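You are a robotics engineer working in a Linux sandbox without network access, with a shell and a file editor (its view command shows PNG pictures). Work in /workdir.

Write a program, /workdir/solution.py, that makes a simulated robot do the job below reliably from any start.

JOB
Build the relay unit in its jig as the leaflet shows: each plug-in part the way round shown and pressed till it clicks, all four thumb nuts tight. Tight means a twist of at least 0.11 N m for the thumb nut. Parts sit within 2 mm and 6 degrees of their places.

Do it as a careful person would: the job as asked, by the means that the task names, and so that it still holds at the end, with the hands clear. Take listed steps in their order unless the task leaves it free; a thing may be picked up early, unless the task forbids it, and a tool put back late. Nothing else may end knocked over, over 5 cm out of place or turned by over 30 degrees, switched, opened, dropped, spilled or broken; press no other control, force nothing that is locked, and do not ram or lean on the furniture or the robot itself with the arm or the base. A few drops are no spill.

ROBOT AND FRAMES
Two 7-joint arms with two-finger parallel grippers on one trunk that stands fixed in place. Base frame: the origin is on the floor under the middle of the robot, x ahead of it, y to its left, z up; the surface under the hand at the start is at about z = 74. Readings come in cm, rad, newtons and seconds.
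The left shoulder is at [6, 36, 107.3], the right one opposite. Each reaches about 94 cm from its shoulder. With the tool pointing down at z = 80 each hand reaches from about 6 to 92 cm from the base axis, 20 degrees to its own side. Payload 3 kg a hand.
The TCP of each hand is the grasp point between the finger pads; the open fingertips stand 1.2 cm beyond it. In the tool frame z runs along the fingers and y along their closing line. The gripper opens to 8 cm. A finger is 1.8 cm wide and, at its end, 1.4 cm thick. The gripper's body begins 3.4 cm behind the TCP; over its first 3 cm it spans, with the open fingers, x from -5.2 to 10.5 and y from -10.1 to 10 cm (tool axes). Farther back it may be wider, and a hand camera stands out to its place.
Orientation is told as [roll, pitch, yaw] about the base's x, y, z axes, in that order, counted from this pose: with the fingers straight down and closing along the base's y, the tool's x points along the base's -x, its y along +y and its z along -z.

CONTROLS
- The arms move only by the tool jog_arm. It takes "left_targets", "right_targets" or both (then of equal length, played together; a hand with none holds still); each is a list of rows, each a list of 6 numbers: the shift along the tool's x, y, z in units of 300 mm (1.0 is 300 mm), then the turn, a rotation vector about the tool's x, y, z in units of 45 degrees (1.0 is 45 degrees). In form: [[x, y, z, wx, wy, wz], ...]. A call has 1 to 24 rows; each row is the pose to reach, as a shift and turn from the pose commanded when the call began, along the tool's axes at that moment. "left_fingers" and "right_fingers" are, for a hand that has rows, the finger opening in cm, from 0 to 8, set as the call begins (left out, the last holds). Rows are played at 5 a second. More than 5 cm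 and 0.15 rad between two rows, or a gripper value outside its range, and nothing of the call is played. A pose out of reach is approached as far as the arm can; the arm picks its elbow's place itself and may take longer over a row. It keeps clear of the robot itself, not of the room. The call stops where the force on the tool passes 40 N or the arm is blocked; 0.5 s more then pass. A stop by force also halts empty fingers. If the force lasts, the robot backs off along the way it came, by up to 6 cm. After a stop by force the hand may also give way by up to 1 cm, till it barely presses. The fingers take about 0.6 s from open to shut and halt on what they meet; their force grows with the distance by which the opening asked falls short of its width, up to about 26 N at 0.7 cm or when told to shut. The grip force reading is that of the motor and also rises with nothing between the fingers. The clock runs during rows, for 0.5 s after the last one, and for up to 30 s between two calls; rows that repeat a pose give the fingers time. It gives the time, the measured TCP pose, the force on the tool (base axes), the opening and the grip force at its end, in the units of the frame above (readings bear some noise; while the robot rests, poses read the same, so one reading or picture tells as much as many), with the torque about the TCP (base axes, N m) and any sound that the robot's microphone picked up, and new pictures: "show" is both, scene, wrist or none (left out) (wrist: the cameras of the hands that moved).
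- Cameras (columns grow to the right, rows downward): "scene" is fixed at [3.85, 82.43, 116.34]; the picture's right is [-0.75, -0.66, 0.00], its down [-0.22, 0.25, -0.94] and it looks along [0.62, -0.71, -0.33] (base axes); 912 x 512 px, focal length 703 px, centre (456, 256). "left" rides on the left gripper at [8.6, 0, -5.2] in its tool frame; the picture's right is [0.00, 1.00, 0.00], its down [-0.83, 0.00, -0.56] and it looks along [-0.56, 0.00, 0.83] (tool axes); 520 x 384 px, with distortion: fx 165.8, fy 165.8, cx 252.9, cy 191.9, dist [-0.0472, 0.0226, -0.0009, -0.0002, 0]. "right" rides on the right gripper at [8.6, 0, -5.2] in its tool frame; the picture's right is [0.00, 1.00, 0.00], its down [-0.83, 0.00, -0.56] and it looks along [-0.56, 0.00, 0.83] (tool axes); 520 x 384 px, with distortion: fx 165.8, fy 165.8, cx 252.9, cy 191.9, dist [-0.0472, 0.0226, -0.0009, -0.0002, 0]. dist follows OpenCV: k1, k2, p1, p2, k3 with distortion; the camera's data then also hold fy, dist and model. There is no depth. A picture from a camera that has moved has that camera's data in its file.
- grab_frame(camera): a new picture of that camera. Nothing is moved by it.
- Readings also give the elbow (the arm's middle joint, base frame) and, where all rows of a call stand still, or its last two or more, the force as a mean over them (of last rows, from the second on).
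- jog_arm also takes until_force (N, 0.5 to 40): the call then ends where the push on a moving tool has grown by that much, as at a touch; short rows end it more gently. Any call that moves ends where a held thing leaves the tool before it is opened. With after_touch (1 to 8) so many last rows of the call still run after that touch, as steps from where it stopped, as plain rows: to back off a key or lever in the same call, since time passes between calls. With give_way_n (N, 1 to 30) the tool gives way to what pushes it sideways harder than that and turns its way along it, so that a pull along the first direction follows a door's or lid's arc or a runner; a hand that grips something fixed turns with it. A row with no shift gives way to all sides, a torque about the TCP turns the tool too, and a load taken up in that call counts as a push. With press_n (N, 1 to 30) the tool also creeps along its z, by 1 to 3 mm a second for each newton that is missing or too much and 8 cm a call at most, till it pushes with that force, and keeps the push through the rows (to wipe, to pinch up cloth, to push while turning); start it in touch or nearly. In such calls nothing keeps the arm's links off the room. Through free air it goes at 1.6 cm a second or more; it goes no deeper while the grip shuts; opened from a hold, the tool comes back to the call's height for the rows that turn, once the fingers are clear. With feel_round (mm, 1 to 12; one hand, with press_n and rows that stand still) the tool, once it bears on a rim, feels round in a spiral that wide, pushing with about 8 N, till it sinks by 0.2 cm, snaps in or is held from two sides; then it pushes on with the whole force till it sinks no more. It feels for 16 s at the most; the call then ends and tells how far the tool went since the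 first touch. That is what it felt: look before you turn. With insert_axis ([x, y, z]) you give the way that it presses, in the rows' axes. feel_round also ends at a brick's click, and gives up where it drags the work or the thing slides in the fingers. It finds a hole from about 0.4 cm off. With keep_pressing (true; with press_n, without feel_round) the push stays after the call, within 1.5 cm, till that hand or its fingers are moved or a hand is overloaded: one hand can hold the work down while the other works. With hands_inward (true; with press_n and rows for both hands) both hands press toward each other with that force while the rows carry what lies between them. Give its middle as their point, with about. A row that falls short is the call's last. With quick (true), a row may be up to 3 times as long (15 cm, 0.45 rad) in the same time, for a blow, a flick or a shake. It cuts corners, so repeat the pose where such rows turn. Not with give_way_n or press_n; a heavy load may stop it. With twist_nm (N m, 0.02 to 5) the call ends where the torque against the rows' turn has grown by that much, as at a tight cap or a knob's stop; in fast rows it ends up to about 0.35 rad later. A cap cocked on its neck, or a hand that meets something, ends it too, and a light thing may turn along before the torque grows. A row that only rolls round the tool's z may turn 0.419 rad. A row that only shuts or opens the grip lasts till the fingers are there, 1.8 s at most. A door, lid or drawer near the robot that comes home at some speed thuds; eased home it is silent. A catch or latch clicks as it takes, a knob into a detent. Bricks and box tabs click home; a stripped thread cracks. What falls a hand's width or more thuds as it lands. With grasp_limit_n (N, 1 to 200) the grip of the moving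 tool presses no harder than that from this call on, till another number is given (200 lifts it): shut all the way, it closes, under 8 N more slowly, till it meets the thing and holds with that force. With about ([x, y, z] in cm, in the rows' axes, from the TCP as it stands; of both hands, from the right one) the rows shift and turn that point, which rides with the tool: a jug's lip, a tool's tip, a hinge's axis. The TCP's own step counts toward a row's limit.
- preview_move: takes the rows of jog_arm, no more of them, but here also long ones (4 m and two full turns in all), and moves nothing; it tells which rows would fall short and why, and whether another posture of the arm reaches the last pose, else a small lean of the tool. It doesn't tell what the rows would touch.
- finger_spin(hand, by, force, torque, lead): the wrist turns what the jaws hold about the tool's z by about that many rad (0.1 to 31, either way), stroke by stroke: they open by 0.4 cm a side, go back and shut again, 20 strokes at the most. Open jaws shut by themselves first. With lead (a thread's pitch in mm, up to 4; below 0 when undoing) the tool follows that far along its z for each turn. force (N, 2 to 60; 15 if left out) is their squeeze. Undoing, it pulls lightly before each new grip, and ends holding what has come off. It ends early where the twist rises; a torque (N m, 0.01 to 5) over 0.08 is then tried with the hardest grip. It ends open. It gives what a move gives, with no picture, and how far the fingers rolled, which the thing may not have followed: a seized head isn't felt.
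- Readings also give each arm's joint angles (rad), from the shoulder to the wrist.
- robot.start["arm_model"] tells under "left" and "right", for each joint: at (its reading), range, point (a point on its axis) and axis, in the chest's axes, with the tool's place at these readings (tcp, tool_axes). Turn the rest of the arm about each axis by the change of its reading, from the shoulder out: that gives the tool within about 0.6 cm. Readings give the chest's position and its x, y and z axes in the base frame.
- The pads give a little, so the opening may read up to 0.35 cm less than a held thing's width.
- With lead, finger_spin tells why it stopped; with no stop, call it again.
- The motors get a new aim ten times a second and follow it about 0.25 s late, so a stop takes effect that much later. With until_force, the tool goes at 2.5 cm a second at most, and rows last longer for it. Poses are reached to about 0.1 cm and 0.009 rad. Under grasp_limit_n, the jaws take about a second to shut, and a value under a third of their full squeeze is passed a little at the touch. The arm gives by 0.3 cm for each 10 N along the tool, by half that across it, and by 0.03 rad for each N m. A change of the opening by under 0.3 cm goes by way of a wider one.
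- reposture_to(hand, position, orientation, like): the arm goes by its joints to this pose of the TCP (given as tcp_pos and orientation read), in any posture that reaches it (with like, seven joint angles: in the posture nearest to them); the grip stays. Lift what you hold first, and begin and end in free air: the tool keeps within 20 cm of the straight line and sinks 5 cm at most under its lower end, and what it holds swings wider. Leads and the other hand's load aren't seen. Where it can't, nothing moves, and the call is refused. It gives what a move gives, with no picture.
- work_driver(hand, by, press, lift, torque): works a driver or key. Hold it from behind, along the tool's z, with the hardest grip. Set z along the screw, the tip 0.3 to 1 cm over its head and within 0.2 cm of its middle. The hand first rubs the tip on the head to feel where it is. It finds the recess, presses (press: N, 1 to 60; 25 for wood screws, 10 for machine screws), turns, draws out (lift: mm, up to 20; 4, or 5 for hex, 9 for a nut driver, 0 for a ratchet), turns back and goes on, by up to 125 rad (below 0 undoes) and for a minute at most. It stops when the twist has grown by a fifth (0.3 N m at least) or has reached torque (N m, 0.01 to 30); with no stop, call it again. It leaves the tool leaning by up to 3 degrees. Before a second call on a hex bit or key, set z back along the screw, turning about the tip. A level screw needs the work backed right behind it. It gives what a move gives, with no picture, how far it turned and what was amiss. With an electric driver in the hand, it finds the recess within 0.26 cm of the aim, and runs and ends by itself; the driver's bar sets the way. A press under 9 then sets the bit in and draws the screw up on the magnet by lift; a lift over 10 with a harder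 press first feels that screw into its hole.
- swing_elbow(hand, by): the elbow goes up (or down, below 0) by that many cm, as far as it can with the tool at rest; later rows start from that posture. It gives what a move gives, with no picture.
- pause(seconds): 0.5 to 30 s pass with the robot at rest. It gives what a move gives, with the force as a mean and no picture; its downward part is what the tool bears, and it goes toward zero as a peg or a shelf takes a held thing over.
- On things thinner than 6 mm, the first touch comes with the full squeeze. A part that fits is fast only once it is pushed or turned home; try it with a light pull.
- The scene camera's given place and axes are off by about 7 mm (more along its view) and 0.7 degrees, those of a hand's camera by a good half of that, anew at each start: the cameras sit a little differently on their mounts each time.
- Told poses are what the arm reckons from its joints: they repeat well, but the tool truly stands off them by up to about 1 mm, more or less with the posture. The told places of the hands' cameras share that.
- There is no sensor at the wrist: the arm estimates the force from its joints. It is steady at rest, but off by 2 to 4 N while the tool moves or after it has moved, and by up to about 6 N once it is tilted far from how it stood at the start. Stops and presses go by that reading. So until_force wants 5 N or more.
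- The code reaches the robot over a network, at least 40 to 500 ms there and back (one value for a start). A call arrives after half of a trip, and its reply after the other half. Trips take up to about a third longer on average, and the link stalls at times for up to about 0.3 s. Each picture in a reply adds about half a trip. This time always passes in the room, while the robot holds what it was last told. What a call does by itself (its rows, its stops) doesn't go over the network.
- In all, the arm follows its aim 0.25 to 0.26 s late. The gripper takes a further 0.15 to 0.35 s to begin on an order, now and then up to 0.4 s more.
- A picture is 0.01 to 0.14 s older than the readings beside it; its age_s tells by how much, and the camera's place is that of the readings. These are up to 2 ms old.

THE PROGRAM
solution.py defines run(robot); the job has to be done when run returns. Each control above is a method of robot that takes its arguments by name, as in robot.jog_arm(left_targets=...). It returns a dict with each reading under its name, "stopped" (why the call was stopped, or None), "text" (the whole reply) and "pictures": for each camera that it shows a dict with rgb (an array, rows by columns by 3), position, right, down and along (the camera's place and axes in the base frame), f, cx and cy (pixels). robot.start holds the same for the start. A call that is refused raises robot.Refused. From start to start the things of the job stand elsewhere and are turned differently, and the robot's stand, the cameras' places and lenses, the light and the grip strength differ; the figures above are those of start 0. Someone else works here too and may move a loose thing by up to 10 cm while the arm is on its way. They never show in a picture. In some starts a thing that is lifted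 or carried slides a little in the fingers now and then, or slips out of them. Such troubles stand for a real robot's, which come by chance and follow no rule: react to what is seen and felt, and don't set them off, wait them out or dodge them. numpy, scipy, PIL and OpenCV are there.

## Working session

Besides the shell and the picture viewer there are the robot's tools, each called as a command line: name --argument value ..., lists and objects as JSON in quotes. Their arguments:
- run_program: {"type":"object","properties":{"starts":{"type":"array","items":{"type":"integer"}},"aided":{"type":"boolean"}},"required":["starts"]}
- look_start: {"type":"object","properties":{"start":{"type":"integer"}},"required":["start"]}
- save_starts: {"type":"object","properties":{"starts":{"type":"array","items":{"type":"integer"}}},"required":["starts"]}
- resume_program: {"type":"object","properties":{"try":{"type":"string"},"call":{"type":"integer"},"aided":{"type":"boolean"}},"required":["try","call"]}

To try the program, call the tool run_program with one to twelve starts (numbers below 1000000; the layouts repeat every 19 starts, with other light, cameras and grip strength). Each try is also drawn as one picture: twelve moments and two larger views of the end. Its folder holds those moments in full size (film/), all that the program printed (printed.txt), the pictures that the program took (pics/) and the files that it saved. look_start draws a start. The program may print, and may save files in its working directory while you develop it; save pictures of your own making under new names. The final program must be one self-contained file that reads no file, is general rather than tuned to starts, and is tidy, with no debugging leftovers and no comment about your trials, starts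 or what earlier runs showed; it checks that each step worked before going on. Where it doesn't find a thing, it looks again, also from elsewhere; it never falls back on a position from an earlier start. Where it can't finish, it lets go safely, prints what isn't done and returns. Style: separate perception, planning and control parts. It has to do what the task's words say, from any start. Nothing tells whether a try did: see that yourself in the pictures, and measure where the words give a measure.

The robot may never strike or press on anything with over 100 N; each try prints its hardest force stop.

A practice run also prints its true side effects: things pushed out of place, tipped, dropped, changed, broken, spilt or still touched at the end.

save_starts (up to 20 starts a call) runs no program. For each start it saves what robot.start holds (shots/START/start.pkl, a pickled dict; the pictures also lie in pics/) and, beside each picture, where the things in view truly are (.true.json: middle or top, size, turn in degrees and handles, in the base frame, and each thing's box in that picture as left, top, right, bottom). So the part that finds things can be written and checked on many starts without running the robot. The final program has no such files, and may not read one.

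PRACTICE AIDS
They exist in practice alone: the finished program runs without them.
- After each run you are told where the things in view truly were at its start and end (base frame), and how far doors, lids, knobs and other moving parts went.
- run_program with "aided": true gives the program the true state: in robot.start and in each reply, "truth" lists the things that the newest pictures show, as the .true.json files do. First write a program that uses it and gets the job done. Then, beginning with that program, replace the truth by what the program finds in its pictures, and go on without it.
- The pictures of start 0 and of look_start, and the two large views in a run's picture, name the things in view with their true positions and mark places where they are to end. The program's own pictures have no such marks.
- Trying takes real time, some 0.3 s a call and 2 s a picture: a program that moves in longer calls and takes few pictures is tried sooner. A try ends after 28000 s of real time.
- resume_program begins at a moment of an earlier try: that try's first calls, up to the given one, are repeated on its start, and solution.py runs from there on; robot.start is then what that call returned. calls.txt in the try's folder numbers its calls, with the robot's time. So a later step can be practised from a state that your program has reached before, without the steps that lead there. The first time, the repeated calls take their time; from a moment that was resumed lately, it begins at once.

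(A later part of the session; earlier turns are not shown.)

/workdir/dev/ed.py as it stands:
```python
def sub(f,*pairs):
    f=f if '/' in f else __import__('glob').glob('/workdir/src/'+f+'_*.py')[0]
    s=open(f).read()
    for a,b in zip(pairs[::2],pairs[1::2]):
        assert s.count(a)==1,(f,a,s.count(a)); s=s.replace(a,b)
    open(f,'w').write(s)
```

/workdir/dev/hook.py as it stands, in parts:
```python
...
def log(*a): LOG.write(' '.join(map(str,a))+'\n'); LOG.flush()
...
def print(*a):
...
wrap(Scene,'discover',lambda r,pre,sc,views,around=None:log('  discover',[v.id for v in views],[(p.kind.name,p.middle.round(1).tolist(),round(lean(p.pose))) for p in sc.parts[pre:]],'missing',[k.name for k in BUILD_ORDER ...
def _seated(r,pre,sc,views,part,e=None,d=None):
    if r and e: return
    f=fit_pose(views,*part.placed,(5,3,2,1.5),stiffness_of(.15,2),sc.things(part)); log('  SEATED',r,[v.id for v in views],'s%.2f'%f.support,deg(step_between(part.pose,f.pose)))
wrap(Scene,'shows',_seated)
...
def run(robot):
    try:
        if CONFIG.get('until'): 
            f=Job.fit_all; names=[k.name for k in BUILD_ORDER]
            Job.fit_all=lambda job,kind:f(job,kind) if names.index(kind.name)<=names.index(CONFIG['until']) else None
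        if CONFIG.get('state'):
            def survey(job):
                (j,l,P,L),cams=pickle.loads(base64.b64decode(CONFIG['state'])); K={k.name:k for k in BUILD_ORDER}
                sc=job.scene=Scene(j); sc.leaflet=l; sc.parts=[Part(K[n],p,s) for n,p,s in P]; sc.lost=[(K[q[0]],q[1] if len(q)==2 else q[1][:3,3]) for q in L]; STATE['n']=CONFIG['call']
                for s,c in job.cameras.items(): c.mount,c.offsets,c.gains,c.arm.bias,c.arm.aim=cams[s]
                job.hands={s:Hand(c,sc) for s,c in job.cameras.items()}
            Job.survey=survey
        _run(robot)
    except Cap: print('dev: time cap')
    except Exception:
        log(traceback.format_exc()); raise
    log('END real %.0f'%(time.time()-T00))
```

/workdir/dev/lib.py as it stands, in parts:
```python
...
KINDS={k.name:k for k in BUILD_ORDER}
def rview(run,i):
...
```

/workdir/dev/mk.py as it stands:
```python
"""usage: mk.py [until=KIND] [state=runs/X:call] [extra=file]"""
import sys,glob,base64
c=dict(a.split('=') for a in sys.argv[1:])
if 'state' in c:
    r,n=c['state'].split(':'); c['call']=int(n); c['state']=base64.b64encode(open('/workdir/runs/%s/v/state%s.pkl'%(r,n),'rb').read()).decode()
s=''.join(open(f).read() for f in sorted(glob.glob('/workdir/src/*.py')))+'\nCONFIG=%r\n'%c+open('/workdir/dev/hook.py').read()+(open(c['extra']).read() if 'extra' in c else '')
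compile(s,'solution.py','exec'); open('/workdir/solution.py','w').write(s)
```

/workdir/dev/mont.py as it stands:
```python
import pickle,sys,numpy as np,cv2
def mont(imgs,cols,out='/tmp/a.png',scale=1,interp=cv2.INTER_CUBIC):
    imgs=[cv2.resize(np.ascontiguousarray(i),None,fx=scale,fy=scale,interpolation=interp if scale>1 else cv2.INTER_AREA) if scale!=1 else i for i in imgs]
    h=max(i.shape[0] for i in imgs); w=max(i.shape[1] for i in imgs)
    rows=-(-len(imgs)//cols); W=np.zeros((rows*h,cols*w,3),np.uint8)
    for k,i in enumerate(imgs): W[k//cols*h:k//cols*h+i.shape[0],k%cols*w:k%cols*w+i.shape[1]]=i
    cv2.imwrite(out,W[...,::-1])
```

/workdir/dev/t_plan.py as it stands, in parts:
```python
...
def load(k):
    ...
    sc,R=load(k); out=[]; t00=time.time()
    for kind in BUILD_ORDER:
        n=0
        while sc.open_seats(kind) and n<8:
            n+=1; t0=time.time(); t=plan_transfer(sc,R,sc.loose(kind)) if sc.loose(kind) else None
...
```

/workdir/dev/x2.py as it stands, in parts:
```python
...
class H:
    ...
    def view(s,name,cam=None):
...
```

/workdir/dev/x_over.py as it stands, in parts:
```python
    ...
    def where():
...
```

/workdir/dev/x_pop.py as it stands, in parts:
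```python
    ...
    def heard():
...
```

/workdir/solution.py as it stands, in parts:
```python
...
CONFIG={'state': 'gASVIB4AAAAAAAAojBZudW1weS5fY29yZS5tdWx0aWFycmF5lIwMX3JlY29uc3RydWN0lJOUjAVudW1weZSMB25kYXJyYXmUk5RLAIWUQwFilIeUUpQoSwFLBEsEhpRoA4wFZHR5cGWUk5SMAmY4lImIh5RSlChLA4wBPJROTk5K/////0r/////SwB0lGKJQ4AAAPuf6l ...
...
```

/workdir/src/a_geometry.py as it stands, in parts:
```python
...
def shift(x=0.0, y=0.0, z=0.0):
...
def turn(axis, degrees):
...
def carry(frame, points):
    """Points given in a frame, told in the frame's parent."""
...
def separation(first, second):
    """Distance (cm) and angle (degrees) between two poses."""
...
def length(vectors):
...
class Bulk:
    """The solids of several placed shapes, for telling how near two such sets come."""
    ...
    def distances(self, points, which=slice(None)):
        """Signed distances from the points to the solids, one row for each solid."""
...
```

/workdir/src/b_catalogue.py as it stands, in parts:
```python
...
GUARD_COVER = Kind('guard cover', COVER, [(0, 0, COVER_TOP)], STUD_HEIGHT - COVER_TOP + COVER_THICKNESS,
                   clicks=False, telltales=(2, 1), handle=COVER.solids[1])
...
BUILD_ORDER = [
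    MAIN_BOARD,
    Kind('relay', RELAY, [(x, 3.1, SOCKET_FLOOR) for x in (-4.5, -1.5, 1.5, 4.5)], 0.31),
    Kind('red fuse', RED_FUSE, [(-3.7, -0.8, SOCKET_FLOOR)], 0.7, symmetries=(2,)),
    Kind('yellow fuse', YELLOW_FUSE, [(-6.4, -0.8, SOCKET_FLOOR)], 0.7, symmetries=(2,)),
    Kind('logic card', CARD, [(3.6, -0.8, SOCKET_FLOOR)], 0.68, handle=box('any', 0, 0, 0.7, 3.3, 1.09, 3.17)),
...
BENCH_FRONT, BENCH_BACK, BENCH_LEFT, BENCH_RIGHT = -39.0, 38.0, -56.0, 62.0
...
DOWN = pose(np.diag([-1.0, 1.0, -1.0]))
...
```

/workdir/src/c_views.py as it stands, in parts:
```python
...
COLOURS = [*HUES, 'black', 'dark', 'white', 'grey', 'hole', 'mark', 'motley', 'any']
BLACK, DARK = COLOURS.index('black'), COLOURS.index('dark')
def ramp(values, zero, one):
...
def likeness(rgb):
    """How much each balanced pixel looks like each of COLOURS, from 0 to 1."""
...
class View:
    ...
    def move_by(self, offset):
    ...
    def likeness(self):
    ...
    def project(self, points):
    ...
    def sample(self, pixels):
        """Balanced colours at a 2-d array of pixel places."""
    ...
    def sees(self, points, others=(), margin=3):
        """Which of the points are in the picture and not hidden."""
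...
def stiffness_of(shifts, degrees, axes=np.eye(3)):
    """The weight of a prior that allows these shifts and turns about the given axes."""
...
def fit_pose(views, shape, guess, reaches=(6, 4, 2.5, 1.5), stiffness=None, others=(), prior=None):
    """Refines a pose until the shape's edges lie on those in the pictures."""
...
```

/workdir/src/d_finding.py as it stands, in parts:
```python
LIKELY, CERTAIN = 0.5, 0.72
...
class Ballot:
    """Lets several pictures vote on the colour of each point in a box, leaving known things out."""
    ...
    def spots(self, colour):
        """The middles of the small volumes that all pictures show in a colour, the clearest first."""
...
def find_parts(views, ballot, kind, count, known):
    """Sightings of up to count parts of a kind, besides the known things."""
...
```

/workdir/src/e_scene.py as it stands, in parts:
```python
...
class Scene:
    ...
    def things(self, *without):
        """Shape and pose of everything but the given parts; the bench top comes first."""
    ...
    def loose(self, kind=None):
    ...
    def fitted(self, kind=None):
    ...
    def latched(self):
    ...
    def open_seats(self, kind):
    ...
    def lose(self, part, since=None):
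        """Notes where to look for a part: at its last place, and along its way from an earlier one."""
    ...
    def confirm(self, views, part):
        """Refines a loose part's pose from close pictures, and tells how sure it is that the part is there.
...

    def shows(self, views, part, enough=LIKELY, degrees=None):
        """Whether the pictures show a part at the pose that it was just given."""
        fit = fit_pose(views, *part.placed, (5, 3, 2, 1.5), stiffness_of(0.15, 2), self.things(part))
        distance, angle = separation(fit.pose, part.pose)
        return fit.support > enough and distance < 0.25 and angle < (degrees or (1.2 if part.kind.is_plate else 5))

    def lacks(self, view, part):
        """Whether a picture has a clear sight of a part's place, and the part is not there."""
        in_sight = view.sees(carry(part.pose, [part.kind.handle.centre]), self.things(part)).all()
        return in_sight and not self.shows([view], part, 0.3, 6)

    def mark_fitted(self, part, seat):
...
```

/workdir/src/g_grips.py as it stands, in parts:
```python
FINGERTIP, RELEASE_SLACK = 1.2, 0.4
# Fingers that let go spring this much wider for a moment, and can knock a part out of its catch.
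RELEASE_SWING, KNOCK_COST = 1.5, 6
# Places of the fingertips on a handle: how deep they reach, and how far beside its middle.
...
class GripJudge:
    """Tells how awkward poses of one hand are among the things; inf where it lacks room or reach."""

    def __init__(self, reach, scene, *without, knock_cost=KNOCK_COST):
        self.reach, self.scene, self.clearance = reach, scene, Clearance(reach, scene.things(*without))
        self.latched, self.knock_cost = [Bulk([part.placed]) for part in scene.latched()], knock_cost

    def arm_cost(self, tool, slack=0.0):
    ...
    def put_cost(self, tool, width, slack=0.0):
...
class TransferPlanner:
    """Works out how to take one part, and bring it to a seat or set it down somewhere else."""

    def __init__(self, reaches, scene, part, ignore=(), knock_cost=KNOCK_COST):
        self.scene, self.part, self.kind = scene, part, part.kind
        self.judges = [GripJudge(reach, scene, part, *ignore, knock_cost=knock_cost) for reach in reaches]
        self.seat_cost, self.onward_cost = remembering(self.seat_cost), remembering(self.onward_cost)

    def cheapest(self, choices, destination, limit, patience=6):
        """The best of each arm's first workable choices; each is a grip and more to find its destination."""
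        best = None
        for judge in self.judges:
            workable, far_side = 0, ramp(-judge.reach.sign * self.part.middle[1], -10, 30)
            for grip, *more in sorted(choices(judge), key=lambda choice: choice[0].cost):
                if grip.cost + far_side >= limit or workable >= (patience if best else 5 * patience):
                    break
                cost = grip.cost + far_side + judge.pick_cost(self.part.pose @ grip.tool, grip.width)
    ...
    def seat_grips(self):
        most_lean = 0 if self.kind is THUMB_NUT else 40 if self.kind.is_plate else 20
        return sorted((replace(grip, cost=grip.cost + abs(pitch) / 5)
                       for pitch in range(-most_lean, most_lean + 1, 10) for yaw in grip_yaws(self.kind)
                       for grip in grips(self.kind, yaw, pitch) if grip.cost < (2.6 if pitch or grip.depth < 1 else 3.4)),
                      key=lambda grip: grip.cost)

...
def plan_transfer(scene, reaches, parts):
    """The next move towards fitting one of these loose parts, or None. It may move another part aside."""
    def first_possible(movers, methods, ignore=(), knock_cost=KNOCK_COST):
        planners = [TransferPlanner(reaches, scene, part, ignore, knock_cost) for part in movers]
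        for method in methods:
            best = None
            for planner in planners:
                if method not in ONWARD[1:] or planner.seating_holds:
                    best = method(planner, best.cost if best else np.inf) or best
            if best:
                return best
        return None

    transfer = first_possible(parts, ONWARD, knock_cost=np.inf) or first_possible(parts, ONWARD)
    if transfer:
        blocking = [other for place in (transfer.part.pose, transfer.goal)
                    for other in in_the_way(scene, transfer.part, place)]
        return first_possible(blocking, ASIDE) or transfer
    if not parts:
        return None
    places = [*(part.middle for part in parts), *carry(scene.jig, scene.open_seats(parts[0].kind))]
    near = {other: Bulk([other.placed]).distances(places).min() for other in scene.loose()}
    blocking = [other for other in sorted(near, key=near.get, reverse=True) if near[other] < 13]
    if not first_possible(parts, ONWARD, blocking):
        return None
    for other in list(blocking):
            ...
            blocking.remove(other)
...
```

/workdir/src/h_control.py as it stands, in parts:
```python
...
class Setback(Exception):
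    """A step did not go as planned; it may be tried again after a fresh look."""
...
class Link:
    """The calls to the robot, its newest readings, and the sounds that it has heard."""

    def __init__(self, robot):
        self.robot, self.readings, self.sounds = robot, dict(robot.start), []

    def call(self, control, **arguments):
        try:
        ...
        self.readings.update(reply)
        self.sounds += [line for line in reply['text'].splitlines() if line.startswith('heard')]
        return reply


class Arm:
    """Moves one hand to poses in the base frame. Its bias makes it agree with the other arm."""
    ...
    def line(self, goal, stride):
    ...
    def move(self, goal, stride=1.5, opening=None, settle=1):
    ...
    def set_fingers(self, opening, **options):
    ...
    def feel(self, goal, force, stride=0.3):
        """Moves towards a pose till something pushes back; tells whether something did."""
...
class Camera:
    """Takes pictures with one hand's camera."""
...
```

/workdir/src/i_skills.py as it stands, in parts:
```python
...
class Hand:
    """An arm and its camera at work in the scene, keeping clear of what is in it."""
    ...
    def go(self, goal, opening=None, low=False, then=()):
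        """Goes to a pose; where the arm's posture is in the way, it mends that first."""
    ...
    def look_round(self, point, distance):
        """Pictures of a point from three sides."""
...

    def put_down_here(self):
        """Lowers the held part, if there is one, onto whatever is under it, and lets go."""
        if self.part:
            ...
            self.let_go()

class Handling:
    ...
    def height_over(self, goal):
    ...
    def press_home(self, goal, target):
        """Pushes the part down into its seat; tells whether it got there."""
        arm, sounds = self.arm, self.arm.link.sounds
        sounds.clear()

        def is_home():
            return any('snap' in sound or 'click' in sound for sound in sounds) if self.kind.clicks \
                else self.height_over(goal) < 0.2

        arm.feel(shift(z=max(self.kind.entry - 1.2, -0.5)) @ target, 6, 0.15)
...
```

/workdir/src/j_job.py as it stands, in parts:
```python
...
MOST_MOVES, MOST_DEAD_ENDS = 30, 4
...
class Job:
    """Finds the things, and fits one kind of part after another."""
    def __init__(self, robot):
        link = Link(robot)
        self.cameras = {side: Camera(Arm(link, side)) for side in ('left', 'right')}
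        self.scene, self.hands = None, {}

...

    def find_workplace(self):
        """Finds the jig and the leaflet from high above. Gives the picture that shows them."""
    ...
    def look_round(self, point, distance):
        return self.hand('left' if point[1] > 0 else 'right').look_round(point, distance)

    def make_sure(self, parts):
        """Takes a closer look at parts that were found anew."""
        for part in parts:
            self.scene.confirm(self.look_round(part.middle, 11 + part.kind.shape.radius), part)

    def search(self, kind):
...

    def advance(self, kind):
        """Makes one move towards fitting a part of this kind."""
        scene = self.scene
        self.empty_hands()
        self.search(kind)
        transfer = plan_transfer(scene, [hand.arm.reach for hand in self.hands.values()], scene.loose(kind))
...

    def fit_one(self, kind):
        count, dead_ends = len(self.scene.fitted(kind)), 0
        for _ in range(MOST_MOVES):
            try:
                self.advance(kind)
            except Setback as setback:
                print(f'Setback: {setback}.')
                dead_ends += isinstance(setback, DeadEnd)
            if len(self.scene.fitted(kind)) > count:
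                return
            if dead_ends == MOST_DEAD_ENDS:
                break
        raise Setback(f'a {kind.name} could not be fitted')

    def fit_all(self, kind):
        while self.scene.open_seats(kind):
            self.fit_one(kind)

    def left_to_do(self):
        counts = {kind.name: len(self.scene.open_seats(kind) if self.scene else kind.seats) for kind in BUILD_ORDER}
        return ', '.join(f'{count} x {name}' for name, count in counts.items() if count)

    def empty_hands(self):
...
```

View /tmp/a.png

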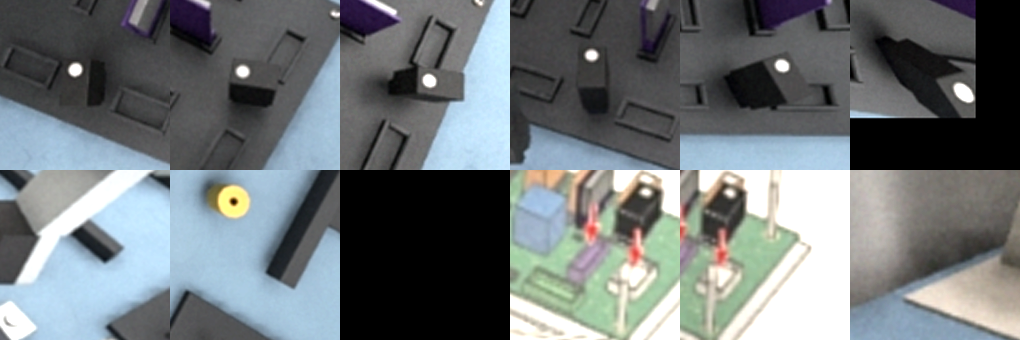

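```bash
cd /workdir && python3 - <<'E'
import sys; sys.path.insert(0,'dev')
from ed import sub
sub('g',"RELEASE_SWING, KNOCK_COST = 1.5, 6","RELEASE_SWING = 1.5",
"*without, knock_cost=KNOCK_COST):","*without, is_choosy=False):",
"        self.latched, self.knock_cost = [Bulk([part.placed]) for part in scene.latched()], knock_cost\n",
"        self.latched, self.knock_cost = [Bulk([part.placed]) for part in scene.latched()], np.inf if is_choosy else 6\n",
'''    """Works out how to take one part, and bring it to a seat or set it down somewhere else."""

    def __init__(self, reaches, scene, part, ignore=(), knock_cost=KNOCK_COST):
        self.scene, self.part, self.kind = scene, part, part.kind
''','''    """Works out how to take one part, and bring it to a seat or set it down somewhere else.

    A choosy planner seats it only with the hand about upright, and with no finger close to a latched part.
    """

    def __init__(self, reaches, scene, part, ignore=(), is_choosy=False):
        self.scene, self.part, self.kind, self.is_choosy = scene, part, part.kind, is_choosy
''',
"*ignore, knock_cost=knock_cost) for","*ignore, is_choosy=is_choosy) for",
"40 if self.kind.is_plate else 20","40 if self.kind.is_plate else 10 if self.is_choosy else 20",
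"ignore=(), knock_cost=KNOCK_COST):\n        planners = [TransferPlanner(reaches, scene, part, ignore, knock_cost)","ignore=(), is_choosy=False):\n        planners = [TransferPlanner(reaches, scene, part, ignore, is_choosy)",
"knock_cost=np.inf) or","is_choosy=True) or")
sub('h','''    """The calls to the robot, its newest readings, and the sounds that it has heard."""

    def __init__(self, robot):
        self.robot, self.readings, self.sounds = robot, dict(robot.start), []
''','''    """The calls to the robot and its newest readings. Counts the catches heard to snap shut and not to pop open."""

    def __init__(self, robot):
        self.robot, self.readings, self.catches = robot, dict(robot.start), 0
''',
"""        self.sounds += [line for line in reply['text'].splitlines() if line.startswith('heard')]
""","""        heard = ' '.join(line for line in reply['text'].splitlines() if line.startswith('heard'))
        self.catches += heard.count('snap') - heard.count('pop')
""")
sub('i',"""        arm, sounds = self.arm, self.arm.link.sounds
        sounds.clear()

        def is_home():
            return any('snap' in sound or 'click' in sound for sound in sounds) if self.kind.clicks \\
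                else self.height_over(goal) < 0.2
""","""        arm, catches = self.arm, self.arm.link.catches

        def is_home():
            return arm.link.catches > catches if self.kind.clicks else self.height_over(goal) < 0.2
""",
'''    def put_down_here(self):
''','''    def press_in(self, part):
        """Presses a plug-in part that stands in its socket down with the shut fingertips."""
        arm, judge = self.arm, GripJudge(self.arm.reach, self.scene, part)
        top = part.pose @ shift(z=part.kind.shape.high[2] + FINGERTIP)
        tool = min((top @ turn(Z, yaw) @ DOWN for yaw in range(0, 360, 90)), key=lambda each: judge.put_cost(each, 0))
        arm.set_fingers(0)
        self.go(shift(z=3.5) @ tool, then=[tool])
        arm.move(shift(z=0.8) @ tool, 1.0)
        arm.feel(shift(z=-0.6) @ tool, 9, 0.15)
        arm.move(shift(z=3.5) @ tool)

    def put_down_here(self):
''')
sub('j',"""        link = Link(robot)
        self.cameras = {side: Camera(Arm(link, side)) for side in ('left', 'right')}
""","""        self.link = Link(robot)
        self.cameras = {side: Camera(Arm(self.link, side)) for side in ('left', 'right')}
""",
'''    def find_workplace(self):''','''    def hand_near(self, point):
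        return self.hand('left' if point[1] > 0 else 'right')

    def find_workplace(self):''',
"self.hand('left' if point[1] > 0 else 'right').look_round","self.hand_near(point).look_round",
'''        """Takes a closer look at parts that were found anew."""
        for part in parts:
            self.scene.confirm(self.look_round(part.middle, 11 + part.kind.shape.radius), part)
''','''        """Takes a closer look at parts that were found anew, and forgets those that turn out not to be there."""
        for part in parts:
            views = self.look_round(part.middle, 11 + part.kind.shape.radius)
            if views and self.scene.confirm(views, part) < LIKELY:
                self.scene.parts.remove(part)
''',
'''    def advance(self, kind):
        """Makes one move towards fitting a part of this kind."""
        scene = self.scene
        self.empty_hands()
''','''    def open_catches(self):
        return max(len(self.scene.latched()) - self.link.catches, 0)

    def mend_catches(self):
        """After a pop, presses the plug-in parts till one snaps in again; one that has left its socket is lost."""
        scene, centre = self.scene, carry(self.scene.jig, 3 * Z)
        hand = self.hand_near(centre)
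        views = hand.look_round(centre, 16)
        in_place = [part for part in scene.latched() if scene.shows(views, part)]
        for part in in_place:
            if self.open_catches():
                hand.press_in(part)
        for part in scene.latched() if self.open_catches() else ():
            if part not in in_place:
                scene.lose(part)
        self.link.catches += self.open_catches()

    def advance(self, kind):
        """Makes one move towards fitting a part of this kind."""
        scene = self.scene
''',
'''    def fit_one(self, kind):
        count, dead_ends = len(self.scene.fitted(kind)), 0
        for _ in range(MOST_MOVES):
            try:
                self.advance(kind)
            except Setback as setback:
                print(f'Setback: {setback}.')
                dead_ends += isinstance(setback, DeadEnd)
            if len(self.scene.fitted(kind)) > count:
                return
            if dead_ends == MOST_DEAD_ENDS:
                break
        raise Setback(f'a {kind.name} could not be fitted')

    def fit_all(self, kind):
        while self.scene.open_seats(kind):
            self.fit_one(kind)
''','''    def next_kind(self):
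        return next(filter(self.scene.open_seats, BUILD_ORDER), None)

    def fit_one_more(self):
        count, dead_ends = len(self.scene.fitted()), 0
        for _ in range(MOST_MOVES):
            try:
                self.empty_hands()
                if self.open_catches() and self.scene.open_seats(GUARD_COVER):
                    self.mend_catches()
                self.advance(self.next_kind())
            except Setback as setback:
                print(f'Setback: {setback}.')
                dead_ends += isinstance(setback, DeadEnd)
            if len(self.scene.fitted()) > count:
                return
            if dead_ends == MOST_DEAD_ENDS:
                break
        raise Setback(f'a {self.next_kind().name} could not be fitted')

    def build(self):
        while self.next_kind():
            self.fit_one_more()
        if self.open_catches():
            raise Setback('a plug-in part was heard to come loose under the cover')
''',
"""        for kind in BUILD_ORDER:
            job.fit_all(kind)
""","""        job.build()
""",
"for name, count in counts.items() if count)\n","for name, count in counts.items() if count) or 'none'\n")
sub('dev/hook.py',"""            f=Job.fit_all; names=[k.name for k in BUILD_ORDER]
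            Job.fit_all=lambda job,kind:f(job,kind) if names.index(kind.name)<=names.index(CONFIG['until']) else None
""","""            names=[k.name for k in BUILD_ORDER]
            def build(job):
                while job.next_kind() and names.index(job.next_kind().name)<=names.index(CONFIG['until']): job.fit_one_more()
                log('catches',job.link.catches,len(job.scene.latched()))
            Job.build=build
""",
"                job.hands={s:Hand(c,sc) for s,c in job.cameras.items()}\n","                job.hands={s:Hand(c,sc) for s,c in job.cameras.items()}; job.link.catches=len(sc.latched())\n                if 'tweak' in globals(): tweak(job)\n",
"if r and e: return\n    f=fit_pose(views,*part.placed,(5,3,2,1.5),stiffness_of(.15,2),sc.things(part)); log('  SEATED',r,","if r and e: return\n    f=fit_pose(views,*part.placed,(5,3,2,1.5),stiffness_of(.15,2),sc.things(part)); log('  SEATED',r,part.kind.name,")
E
cat > /tmp/c34.py <<'E'
import sys; sys.path.insert(0,'/workdir/dev')
from lib import *
K=KINDS['power converter']
for d in sorted(glob.glob('/workdir/runs/0[12][0-9]_start*/v/015.pkl')):
    run=d.split('/')[3]; sc=rview(run,15).scene; V=[rview(run,i) for i in range(1,15)]
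    t=[t for v in V for t in v.truth or () if 'conv' in t['name']]
    if not t or sc is None: continue
    c=np.array(t[0]['centre']); x,y=np.meshgrid(np.arange(-34,-17,.5),np.arange(-12,3,.5)); P=carry(sc.bench,np.c_[x.ravel(),y.ravel(),0*x.ravel()+.5]); o=[]; s=[]
    for v in V:
        q=P[v.sees(P+.05*Z,sc.things())]
        if len(q)>200: o.append(np.percentile(v.sample(v.project(q)[None])[0].max(1),(10,50)))
        if v.sees(c[None],[e for e in sc.things() if e[0] is not K.shape]).all() and length(c-v.eye)<45: s.append(int(v.sample(v.project(c[None])[None]).max()))
    print(run,c,np.min(o,0).round(),np.median(o,0).round(),np.max(o,0).round(),sorted(s))
E
python3 /tmp/c34.py
```

```text
013_start14 [37.6 -4.2 75.3] [35. 41.] [38. 45.] [49. 69.] [23, 23, 23, 24, 40, 43]
013_start17 [52.1 41.3 75.3] [25. 41.] [34. 47.] [62. 75.] [31, 47, 86]
013_start2 [42.  -6.  75.3] [26. 42.] [33. 49.] [49. 65.] [17, 39, 45, 70, 72, 79]
014_start0 [56.6 16.7 75.3] [16. 40.] [32. 46.] [39. 63.] [16, 24, 33, 36, 39, 40, 41, 45, 47, 176]
014_start17 [52.1 41.3 75.3] [26. 41.] [34. 47.] [62. 76.] [30, 46, 96]
014_start2 [42.  -6.  75.3] [27. 42.] [33. 49.] [48. 66.] [16, 35, 43, 69, 70, 93]
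014_start4 [45.8  7.6 75.3] [20. 37.] [28. 47.] [39. 57.] [29, 42, 72, 145, 208]
015_start1 [89.4  6.9 75.3] [24. 44.] [42. 49.] [62. 75.] [25]
015_start11 [72.4  1.5 75.3] [31. 42.] [37. 47.] [61. 81.] [19, 20, 34, 36, 40, 53, 102]
015_start13 [72.3 39.6 75.3] [20. 39.] [28. 43.] [42. 61.] [36, 40, 84]
015_start15 [50.2 19.5 75.8] [26. 41.] [37. 47.] [51. 68.] [16, 18, 20, 40, 51]
015_start3 [74.1  7.6 75.3] [26. 40.] [36. 47.] [61. 74.] [23, 24, 29, 30, 38, 40, 42]
015_start5 [36.7  4.5 75.3] [32. 41.] [40. 49.] [64. 85.] [22, 24, 71, 98]
015_start8 [53.9  3.7 75.3] [25. 38.] [34. 44.] [48. 62.] [23, 38, 49, 58, 67, 97, 109, 168, 209]
015_start9 [ 64.4 -18.7  75.3] [31. 43.] [36. 49.] [60. 80.] [23, 28, 29, 41, 47, 48, 52, 54, 67]
016_start10 [50.5  3.  75.3] [25. 43.] [38. 48.] [52. 75.] [45, 46, 49, 52, 52, 131]
016_start12 [47.3  5.1 75.3] [39. 47.] [44. 51.] [65. 78.] [22, 23, 23, 29, 31, 37, 53, 53, 65, 166]
016_start14 [37.6 -4.2 75.3] [34. 40.] [37. 45.] [51. 69.] [19, 20, 21, 24, 38, 45]
016_start16 [46.1 -2.6 75.3] [24. 41.] [37. 46.] [48. 61.] [15, 20, 36, 40, 42, 42, 44, 47, 59]
016_start18 [49.4 -3.9 75.3] [30. 38.] [35. 45.] [49. 60.] [17, 20, 20, 21, 40, 41, 47, 48]
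016_start2 [42.  -6.  75.3] [27. 42.] [32. 49.] [49. 64.] [21, 37, 43, 71, 71, 91]
016_start6 [33.3  5.  75.3] [24. 38.] [35. 44.] [ 53. 123.] [21, 23, 24, 39, 49]
016_start7 [31.4 22.1 75.3] [30. 41.] [41. 49.] [ 54. 130.] [21, 33, 38]
018_start16 [46.1 -2.6 75.3] [25. 42.] [38. 46.] [48. 61.] [13, 21, 36, 38, 39, 44, 45, 47, 55]
018_start19 [56.6 16.7 75.3] [23. 43.] [36. 47.] [49. 61.] [17, 18, 20, 20, 21, 22, 33, 45, 45, 55]
018_start20 [89.4  6.9 75.3] [33. 40.] [38. 47.] [56. 72.] [24]
018_start22 [74.1  7.6 75.3] [26. 43.] [36. 46.] [64. 79.] [19, 20, 21, 35, 40, 44, 51]
018_start23 [45.8  7.6 75.3] [28. 39.] [33. 46.] [47. 60.] [22, 29, 39, 44, 70, 74]
018_start24 [36.7  4.5 75.3] [33. 44.] [41. 49.] [57. 69.] [24, 24, 36, 44]
018_start27 [53.9  3.7 75.3] [27. 42.] [41. 48.] [58. 66.] [20, 42, 43, 45, 46, 49, 49, 52, 183]
018_start28 [ 64.4 -18.7  75.3] [29. 39.] [35. 45.] [59. 80.] [16, 18, 35, 37, 39, 45, 50, 53, 73]
019_start21 [42.  -6.  75.3] [20. 36.] [39. 51.] [55. 78.] [21, 28, 31, 46, 55, 146]
019_start25 [33.3  5.  75.3] [31. 42.] [36. 47.] [53. 66.] [21, 23, 24, 40, 48]
019_start26 [31.4 22.1 75.3] [32. 45.] [43. 49.] [54. 71.] [18, 21, 140]
019_start29 [50.5  3.  75.3] [25. 43.] [39. 49.] [51. 68.] [42, 46, 52, 52, 54, 144]
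019_start30 [72.4  1.5 75.3] [28. 43.] [40. 49.] [57. 72.] [22, 24, 38, 43, 47, 66, 148]
019_start31 [47.3  5.1 75.3] [32. 41.] [40. 49.] [67. 80.] [20, 22, 23, 24, 32, 34, 51, 68, 109, 145]
019_start32 [72.3 39.5 75.3] [21. 36.] [25. 41.] [42. 60.] [25, 76, 122]
019_start33 [37.6 -4.2 75.3] [25. 41.] [39. 46.] [53. 68.] [20, 24, 27, 29, 39, 45]
020_start31 [47.3  5.1 75.3] [29. 41.] [40. 49.] [66. 81.] [19, 21, 23, 25, 28, 35, 51, 81, 94, 144]
020_start34 [50.2 19.5 75.8] [21. 40.] [35. 45.] [48. 66.] [8, 10, 13, 15, 37]
020_start38 [56.6 16.7 75.3] [22. 40.] [27. 47.] [46. 63.] [35, 36, 37, 37, 39, 39, 43, 49, 50, 215]
020_start39 [89.5  6.8 75.3] [32. 44.] [41. 51.] [56. 77.] []
020_start42 [45.8  7.6 75.3] [26. 40.] [36. 46.] [49. 60.] [18, 19, 43, 55, 102, 142]
020_start46 [53.9  3.7 75.3] [25. 41.] [36. 45.] [50. 64.] [22, 23, 24, 31, 48, 48, 51, 55, 64]
020_start47 [ 64.4 -18.7  75.3] [21. 41.] [33. 48.] [64. 83.] [18, 19, 39, 39, 44, 47, 50, 51, 155]
020_start51 [72.3 39.5 75.3] [21. 40.] [32. 42.] [41. 60.] [34, 44, 152]
```

```bash
cd /workdir && python3 - <<'E'
import sys; sys.path.insert(0,'dev')
from ed import sub
sub('d',"""            alike = np.float32(view.likeness[..., COLOURS.index(colour)])[row, column]
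            accounted = ndimage.maximum_filter(np.isin(codes, akin), 3)[row // 2, column // 2]
""","""            alike = np.float32(view.likeness[..., COLOURS.index(colour)])[row, column]
            if colour == 'black' and DARK in codes:
                # Against a dark tray, only what is darker still counts.
                lightness = ndimage.uniform_filter(view.raw.mean(2), 3)
                darker = ramp(lightness[row, column] / (np.median(lightness[::2, ::2][codes == DARK]) + 1), 0.8, 0.5)
                alike *= np.where(ndimage.maximum_filter(codes == DARK, 3)[row // 2, column // 2], darker, 1)
            accounted = ndimage.maximum_filter(np.isin(codes, akin), 3)[row // 2, column // 2]
""",
"""        groups = [('orange', 'yellow', 'brass'), ('black', 'dark'), (colour,)]
        akin = [COLOURS.index(each) for each in ('motley', *next(group for group in groups if colour in group))]
""","""        warm = 'orange', 'yellow', 'brass'
        akin = [COLOURS.index(each) for each in ('motley', *(warm if colour in warm else [colour]))]
""")
E
cat > dev/t_conv.py <<'E'
import sys; sys.path.insert(0,'/workdir/dev')
from lib import *
K=KINDS['power converter']
def test(run,ids,s=15):
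    sc=rview(run,s).scene; V=[rview(run,i) for i in ids]; sc.parts=[p for p in sc.parts if p.kind is not K]
    if ids[0]<15:
        f=sorted(glob.glob('/workdir/runs/%s/v/state*.pkl'%run))[0]; cams=pickle.load(open(f,'rb'))[1]
        for v in V: v.pose=v.told@cams[v.side][0]; v.move_by(cams[v.side][3])
    c=np.array([t for v in V for t in v.truth or () if 'conv' in t['name']][0]['centre'])
    b=Ballot(V,sc.things(),sc.bench,np.array([BENCH_LEFT, BENCH_FRONT, 0.3]), np.array([BENCH_RIGHT, BENCH_BACK, 4.2])); taken=Bulk(sc.things()); out=[]
    for i in K.telltales:
        S=list(itertools.islice((s for s in b.spots(K.shape.solids[i].colour) if taken.distances(s[None]).min()>.05),20)); out.append((len(S),[n for n,s in enumerate(S) if length(s-c)<2.2]))
    r=find_parts(V,b,K,1,sc.things())
    print(run,ids[0],out,['q%.2f err %.2f'%(e.quality,length(carry(e.pose,K.shape.middle)-c)) for e in r],flush=True)
if sys.argv[1]=='a':
    test('015_start15',range(15)); test('020_start34',range(15)); test('020_start34',range(89,96),89); test('020_start34',range(96,103),89); test('020_start34',range(103,120),89)
for r in sys.argv[2:]: test(r,range(15))
E
python3 dev/t_conv.py a 020_start38 020_start39 020_start42 020_start46 020_start47 020_start51 > /tmp/p1 & python3 dev/t_conv.py b 019_start{21,25,26,29,30,31,33} 018_start{16,22,24} 016_start18 014_start17 > /tmp/p2; wait; cat /tmp/p1 /tmp/p2
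```

```text
015_start15 0 [(20, [0]), (20, [5])] ['q0.84 err 0.09']
020_start34 0 [(20, [0]), (20, [])] ['q0.87 err 0.15']
020_start34 89 [(20, [0, 11]), (20, [])] ['q0.92 err 0.15']
020_start34 96 [(20, []), (20, [])] []
020_start34 103 [(20, [0, 8, 12]), (20, [])] ['q0.93 err 0.13']
020_start38 0 [(20, [0, 2, 9]), (20, [])] ['q1.07 err 0.06']
020_start39 0 [(20, [1]), (20, [])] ['q0.92 err 0.18']
020_start42 0 [(20, [0, 9]), (20, [12])] ['q1.07 err 0.16']
020_start46 0 [(20, [0, 4, 8]), (20, [3])] ['q1.07 err 0.05']
020_start47 0 [(20, [0]), (20, [6])] ['q0.99 err 0.03']
020_start51 0 [(20, [0]), (20, [])] ['q1.07 err 0.03']
019_start21 0 [(20, [0]), (20, [2])] ['q1.08 err 0.03']
019_start25 0 [(20, [0]), (20, [])] ['q1.07 err 0.05']
019_start26 0 [(20, [0, 10]), (20, [16])] ['q1.07 err 0.02']
019_start29 0 [(20, [0]), (20, [3])] ['q1.06 err 0.05']
019_start30 0 [(20, [0]), (20, [4])] ['q1.05 err 0.07']
019_start31 0 [(20, [0]), (20, [3])] ['q1.05 err 0.04']
019_start33 0 [(20, [0]), (20, [])] ['q1.09 err 0.04']
018_start16 0 [(20, [0]), (20, [4])] ['q1.07 err 0.11']
018_start22 0 [(20, [0, 3, 4]), (20, [6])] ['q1.07 err 0.06']
018_start24 0 [(20, [0]), (20, [5])] ['q1.06 err 0.05']
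016_start18 0 [(20, [0]), (20, [8])] ['q1.07 err 0.07']
014_start17 0 [(20, [0]), (20, [])] ['q1.05 err 0.02']
```

```bash
cd /workdir && grep -n -B0 -A3 " pop" runs/020_start31/log.txt | cut -c1-130; ls runs/020_start31/v/state* | tr '\n' ' ' | sed 's#runs/020_start31/v/##g'; cat > dev/x_t.py <<'E'

def tweak(job):
    sc=job.scene
    for p in sc.loose():
        if p.kind.name=='logic card': sc.mark_fitted(p,p.kind.seats[0])
    job.link.catches=len(sc.latched())-1
    for h in job.hands.values(): h.arm.aim=h.arm.tool
E
python3 dev/mk.py state=020_start39:250 extra=dev/x_t.py cap=1500 "until=terminal plug"
```

```text
142:   #166 t296 jog_ar l 1 {'left_fingers': 1.67} [63.45, -7.47, 79.68] F [-0.5, -2.3, 0.5] Mz -0.2 w 1.72 0.0  pop, pop 
143-   #167 t298 jog_ar l 6  [63.42, -7.44, 83.16] F [0.9, 1.6, -1.3] Mz -0.23 w 1.72 0.2   
144-== yellow fuse after call 167, t 298 real 338
145-  PLAN right yellow fuse [ 51.34 -11.36  75.42] lean 0 -> (-6.4, -0.8) cost 4.0 depth 1.20 w 2.85 tilts [0, 0] 1s
--
186:   #210 t367 jog_ar l 1 {'left_fingers': 1.28} [59.55, -2.45, 78.94] F [-1.8, -1.7, -0.1] Mz -0.06 w 1.33 0.0  pop 
187-   #211 t369 jog_ar l 6  [59.57, -2.45, 82.49] F [-1.7, -2.0, -1.7] Mz -0.36 w 1.33 0.0   
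188-== power converter after call 211, t 369 real 391
189-  PLAN left power converter [47.29  5.06 75.31] lean 0 -> (6.6, -0.8) cost 1.1 depth 1.50 w 1.55 tilts [0, 0] 0s
state119.pkl state148.pkl state167.pkl state190.pkl state211.pkl state231.pkl state251.pkl state273.pkl state285.pkl state301.pkl state328.pkl state354.pkl state377.pkl state401.pkl state422.pkl state443.pkl state466.pkl state487.pkl state49.pkl state534.pkl state579.pkl state624.pkl state641.pkl state79.pkl state99.pkl 
```

resume_program --try "020_start39" --call 273 --aided true

```text
start 39: the program ran to its end; ended at 807 s after 99 calls; force stops 0; side effects: none; picture: runs/025_start39/film.png
truly, at the start (base frame, cm): main board middle [73.8, 15.0, 76.5], turned -90.0 degrees; long spacer middle [74.0, 0.8, 76.0], turned -76.0 degrees; long spacer middle [56.1, 2.4, 76.0], turned 71.0 degrees; long spacer middle [33.7, -25.4, 76.0], turned -97.0 degrees; long spacer middle [70.9, -19.2, 76.0], turned -19.0 degrees; guard cover middle [68.0, -41.4, 76.0], turned 90.0 degrees; plug-in relay middle [40.3, -8.8, 75.5], turned 138.0 degrees; plug-in relay middle [49.2, -5.2, 75.5], turned -10.0 degrees; plug-in relay middle [36.4, 22.4, 75.5], turned 52.0 degrees; plug-in relay middle [72.5, -8.6, 75.5], turned -124.0 degrees; red fuse middle [32.6, 17.3, 75.3], turned 150.0 degrees; yellow fuse middle [70.3, 26.9, 75.3], turned -80.0 degrees; logic card middle [55.8, 12.6, 76.2], turned -90.0 degrees; power converter middle [89.5, 6.8, 75.3], turned -38.0 degrees; terminal plug middle [40.6, 18.3, 75.2], turned 82.0 degrees; terminal plug middle [63.2, 30.6, 75.2], turned -13.0 degrees
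truly, at the end (base frame, cm): main board middle [60.3, -11.1, 77.5], turned -90.0 degrees; long spacer middle [74.0, 0.8, 76.0], turned -76.0 degrees; long spacer middle [56.1, 2.4, 76.0], turned 71.0 degrees; long spacer middle [33.7, -25.4, 76.0], turned -97.0 degrees; long spacer middle [70.9, -19.2, 76.0], turned -19.0 degrees; guard cover middle [68.0, -41.4, 76.0], turned 90.0 degrees; plug-in relay middle [63.4, -12.6, 78.0], turned -90.0 degrees; plug-in relay middle [63.4, -6.6, 78.0], turned -90.0 degrees; plug-in relay middle [63.4, -9.6, 78.0], turned -90.0 degrees; plug-in relay middle [63.4, -15.6, 78.0], turned -90.0 degrees; red fuse middle [59.5, -7.4, 77.8], turned 90.0 degrees; yellow fuse middle [59.5, -4.7, 77.8], turned -90.0 degrees; logic card middle [59.5, -14.7, 78.2], turned -90.0 degrees; power converter middle [59.5, -17.6, 77.8], turned -90.0 degrees; terminal plug middle [55.9, -14.3, 77.7], turned -90.0 degrees; terminal plug middle [55.9, -7.9, 77.7], turned -89.0 degrees
The relay unit is built.
```

```bash
cd /workdir; grep -E "SEATED|snap|pop|!!|catches|PLAN|END|Error|until_force': 9" runs/025*/log.txt | cut -c1-170
```

```text
  SEATED True relay [0, 1, 2] s0.85 [ 0.11  0.1  -0.04  0.43  0.5   0.1 ]
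  SEATED True relay [0, 1, 2] s0.73 [-0.04  0.1  -0.06  0.35  3.32  0.31]
  SEATED True relay [0, 1, 2] s0.81 [ 0.11  0.07 -0.04 -0.09 -0.31  0.19]
  SEATED True relay [0, 1, 2] s0.73 [ 0.06  0.08 -0.06 -0.38  0.71 -0.17]
  SEATED True yellow fuse [0, 1, 2] s0.80 [ 0.16  0.08 -0.02 -0.45 -0.33  0.66]
  SEATED True red fuse [0, 1, 2] s0.75 [ 0.09  0.08 -0.05 -0.56  0.48  0.43]
  SEATED False logic card [0, 1, 2] s0.68 [ 0.1   0.07 -0.23 -0.43 -0.53 -0.75]
  SEATED True power converter [0, 1, 2] s0.88 [ 0.05  0.1   0.   -0.14 -1.09 -0.23]
   #267 t640 jog_ar r 10 {'until_force': 9} [63.38, -6.55, 80.68] F [0.7, -1.0, 0.7] Mz -0.03 w 0.0 20.1 stopped in row 10 (right hand): the force on the tool changed by 
   #273 t651 jog_ar r 10 {'until_force': 9} [63.41, -9.47, 80.67] F [0.7, 0.8, 0.9] Mz -0.06 w 0.0 20.5 stopped in row 10 (right hand): the force on the tool changed by a
   #279 t662 jog_ar r 10 {'until_force': 9} [63.33, -12.5, 80.69] F [1.8, 1.2, 0.6] Mz -0.04 w 0.0 20.4 stopped in row 10 (right hand): the force on the tool changed by a
   #285 t672 jog_ar r 10 {'until_force': 9} [63.39, -15.49, 80.68] F [2.9, 0.6, 1.5] Mz 0.02 w 0.0 20.8 stopped in row 10 (right hand): the force on the tool changed by a
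   #291 t683 jog_ar r 10 {'until_force': 9} [59.43, -4.59, 80.36] F [0.0, -2.0, -0.4] Mz -0.02 w 0.0 20.1 stopped in row 8 (right hand): the force on the tool changed by 
   #297 t693 jog_ar r 10 {'until_force': 9} [59.49, -7.36, 80.35] F [2.1, -0.6, 1.8] Mz 0.03 w 0.0 20.2 stopped in row 8 (right hand): the force on the tool changed by as
   #303 t704 jog_ar r 10 {'until_force': 9} [59.56, -17.66, 80.26] F [1.4, 0.9, 2.2] Mz -0.09 w 0.0 20.9 stopped in row 9 (right hand): the force on the tool changed by a
  PLAN left terminal plug [63.22 30.51 75.28] lean 0 -> (-3.2, -4.4) cost 2.7 depth 0.60 w 3.15 tilts [0, 0] 4s
   #323 t750 jog_ar l 8 {'until_force': 6} [55.97, -7.86, 79.66] F [0.0, -0.1, 0.7] Mz 0.02 w 3.09 26.3 stopped in row 7 (left hand): the force on the tool changed by as 
  PLAN left terminal plug [40.57 18.21 75.25] lean 0 -> (3.2, -4.4) cost 3.1 depth 0.60 w 3.15 tilts [0, 0] 2s
   #344 t793 jog_ar l 8 {'until_force': 6} [55.86, -14.26, 79.72] F [-0.4, -0.5, 1.6] Mz 0.09 w 3.09 26.1 stopped in row 7 (left hand): the force on the tool changed by a
catches 10 10
!! The relay unit is built.
END real 167
```

```bash
cd /workdir && grep -h "PLAN.*plug" runs/0{19,20}_*/log.txt | grep -v STAGE | grep -o "depth [0-9.]* w [0-9.]*" | sort | uniq -c; python3 - <<'E'
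import sys; sys.path.insert(0,'dev')
from ed import sub
sub('e',"""    def shows(self, views, part, enough=LIKELY, degrees=None):
        \"\"\"Whether the pictures show a part at the pose that it was just given.\"\"\"
        fit = fit_pose(views, *part.placed, (5, 3, 2, 1.5), stiffness_of(0.15, 2), self.things(part))
        distance, angle = separation(fit.pose, part.pose)
        return fit.support > enough and distance < 0.25 and angle < (degrees or (1.2 if part.kind.is_plate else 5))
""","""    def shows(self, views, part, enough=LIKELY, within=None):
        \"\"\"Whether the pictures show a part within so many cm and degrees of the pose that it is thought to have.\"\"\"
        fit = fit_pose(views, *part.placed, (5, 3, 2, 1.5), stiffness_of(0.15, 2), self.things(part))
        within = within or (0.25, 1.2 if part.kind.is_plate else 5)
        return fit.support > enough and np.less(separation(fit.pose, part.pose), within).all()
""","part, 0.3, 6)","part, 0.3, (0.25, 6))")
sub('j',"if scene.shows(views, part)]","if scene.shows(views, part, within=(0.4, 8))]")
sub('dev/hook.py',"part,e=None,d=None):","part,e=None,within=None):")
E
cat > dev/x_t.py <<'E'

def tweak(job):
    job.link.catches-=2
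E
python3 dev/mk.py state=020_start31:167 extra=dev/x_t.py cap=1500 "until=power converter"
```

```text
     19 depth 0.60 w 3.15
      9 depth 0.75 w 3.15
      2 depth 1.50 w 1.45
```

resume_program --try "020_start31" --call 167 --aided true

```text
start 31: the program ran to its end; ended at 1736 s after 697 calls; force stops 5, the hardest at 78 N; side effects: ru chassis was pushed out of place; ru relay2 is still touched; picture: runs/026_start31/film.png
truly, at the start (base frame, cm): main board middle [85.5, 17.2, 76.1], turned 15.0 degrees; long spacer middle [61.8, -35.3, 76.0], turned -67.0 degrees; long spacer middle [44.7, -5.3, 76.0], turned -125.0 degrees; long spacer middle [71.7, -31.1, 76.0], turned -114.0 degrees; long spacer middle [47.7, -1.0, 76.0], turned 105.0 degrees; guard cover middle [36.4, -29.0, 75.0], turned -88.0 degrees; plug-in relay middle [52.8, 8.2, 75.5], turned 56.0 degrees; plug-in relay middle [40.3, 1.3, 75.5], turned 162.0 degrees; plug-in relay middle [77.1, 33.6, 75.5], turned -84.0 degrees; plug-in relay middle [72.6, 8.4, 75.5], turned -22.0 degrees; red fuse middle [42.8, 12.3, 75.3], turned 165.0 degrees; yellow fuse middle [51.3, -11.3, 75.3], turned -41.0 degrees; logic card middle [55.8, 17.6, 76.2], turned -90.0 degrees; power converter middle [47.3, 5.1, 75.3], turned -139.0 degrees; terminal plug middle [34.9, -1.5, 75.2], turned 76.0 degrees; terminal plug middle [60.6, 8.6, 74.7], turned -23.0 degrees
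truly, at the end (base frame, cm): main board middle [60.2, -6.3, 78.9], turned -92.0 degrees; long spacer middle [61.8, -35.3, 76.0], turned -67.0 degrees; long spacer middle [68.4, -2.6, 76.7], turned -156.0 degrees; long spacer middle [71.7, -31.1, 76.0], turned -114.0 degrees; long spacer middle [40.9, 2.7, 74.6], turned 156.0 degrees; guard cover middle [36.4, -29.0, 75.0], turned -88.0 degrees; plug-in relay middle [54.4, 9.3, 74.9], turned 90.0 degrees; plug-in relay middle [38.3, 2.8, 74.6], turned 170.0 degrees; plug-in relay middle [63.4, -4.9, 78.9], turned -92.0 degrees; plug-in relay middle [72.1, 1.9, 74.6], turned -178.0 degrees; red fuse middle [42.8, 12.3, 75.3], turned 165.0 degrees; yellow fuse middle [49.0, -11.9, 74.4], turned -40.0 degrees; logic card middle [55.8, 17.6, 76.2], turned -90.0 degrees; power converter middle [41.7, 6.5, 75.3], turned -119.0 degrees; terminal plug middle [38.9, -0.5, 74.7], turned 77.0 degrees; terminal plug middle [60.6, 8.6, 74.7], turned -23.0 degrees
dev: time cap
```

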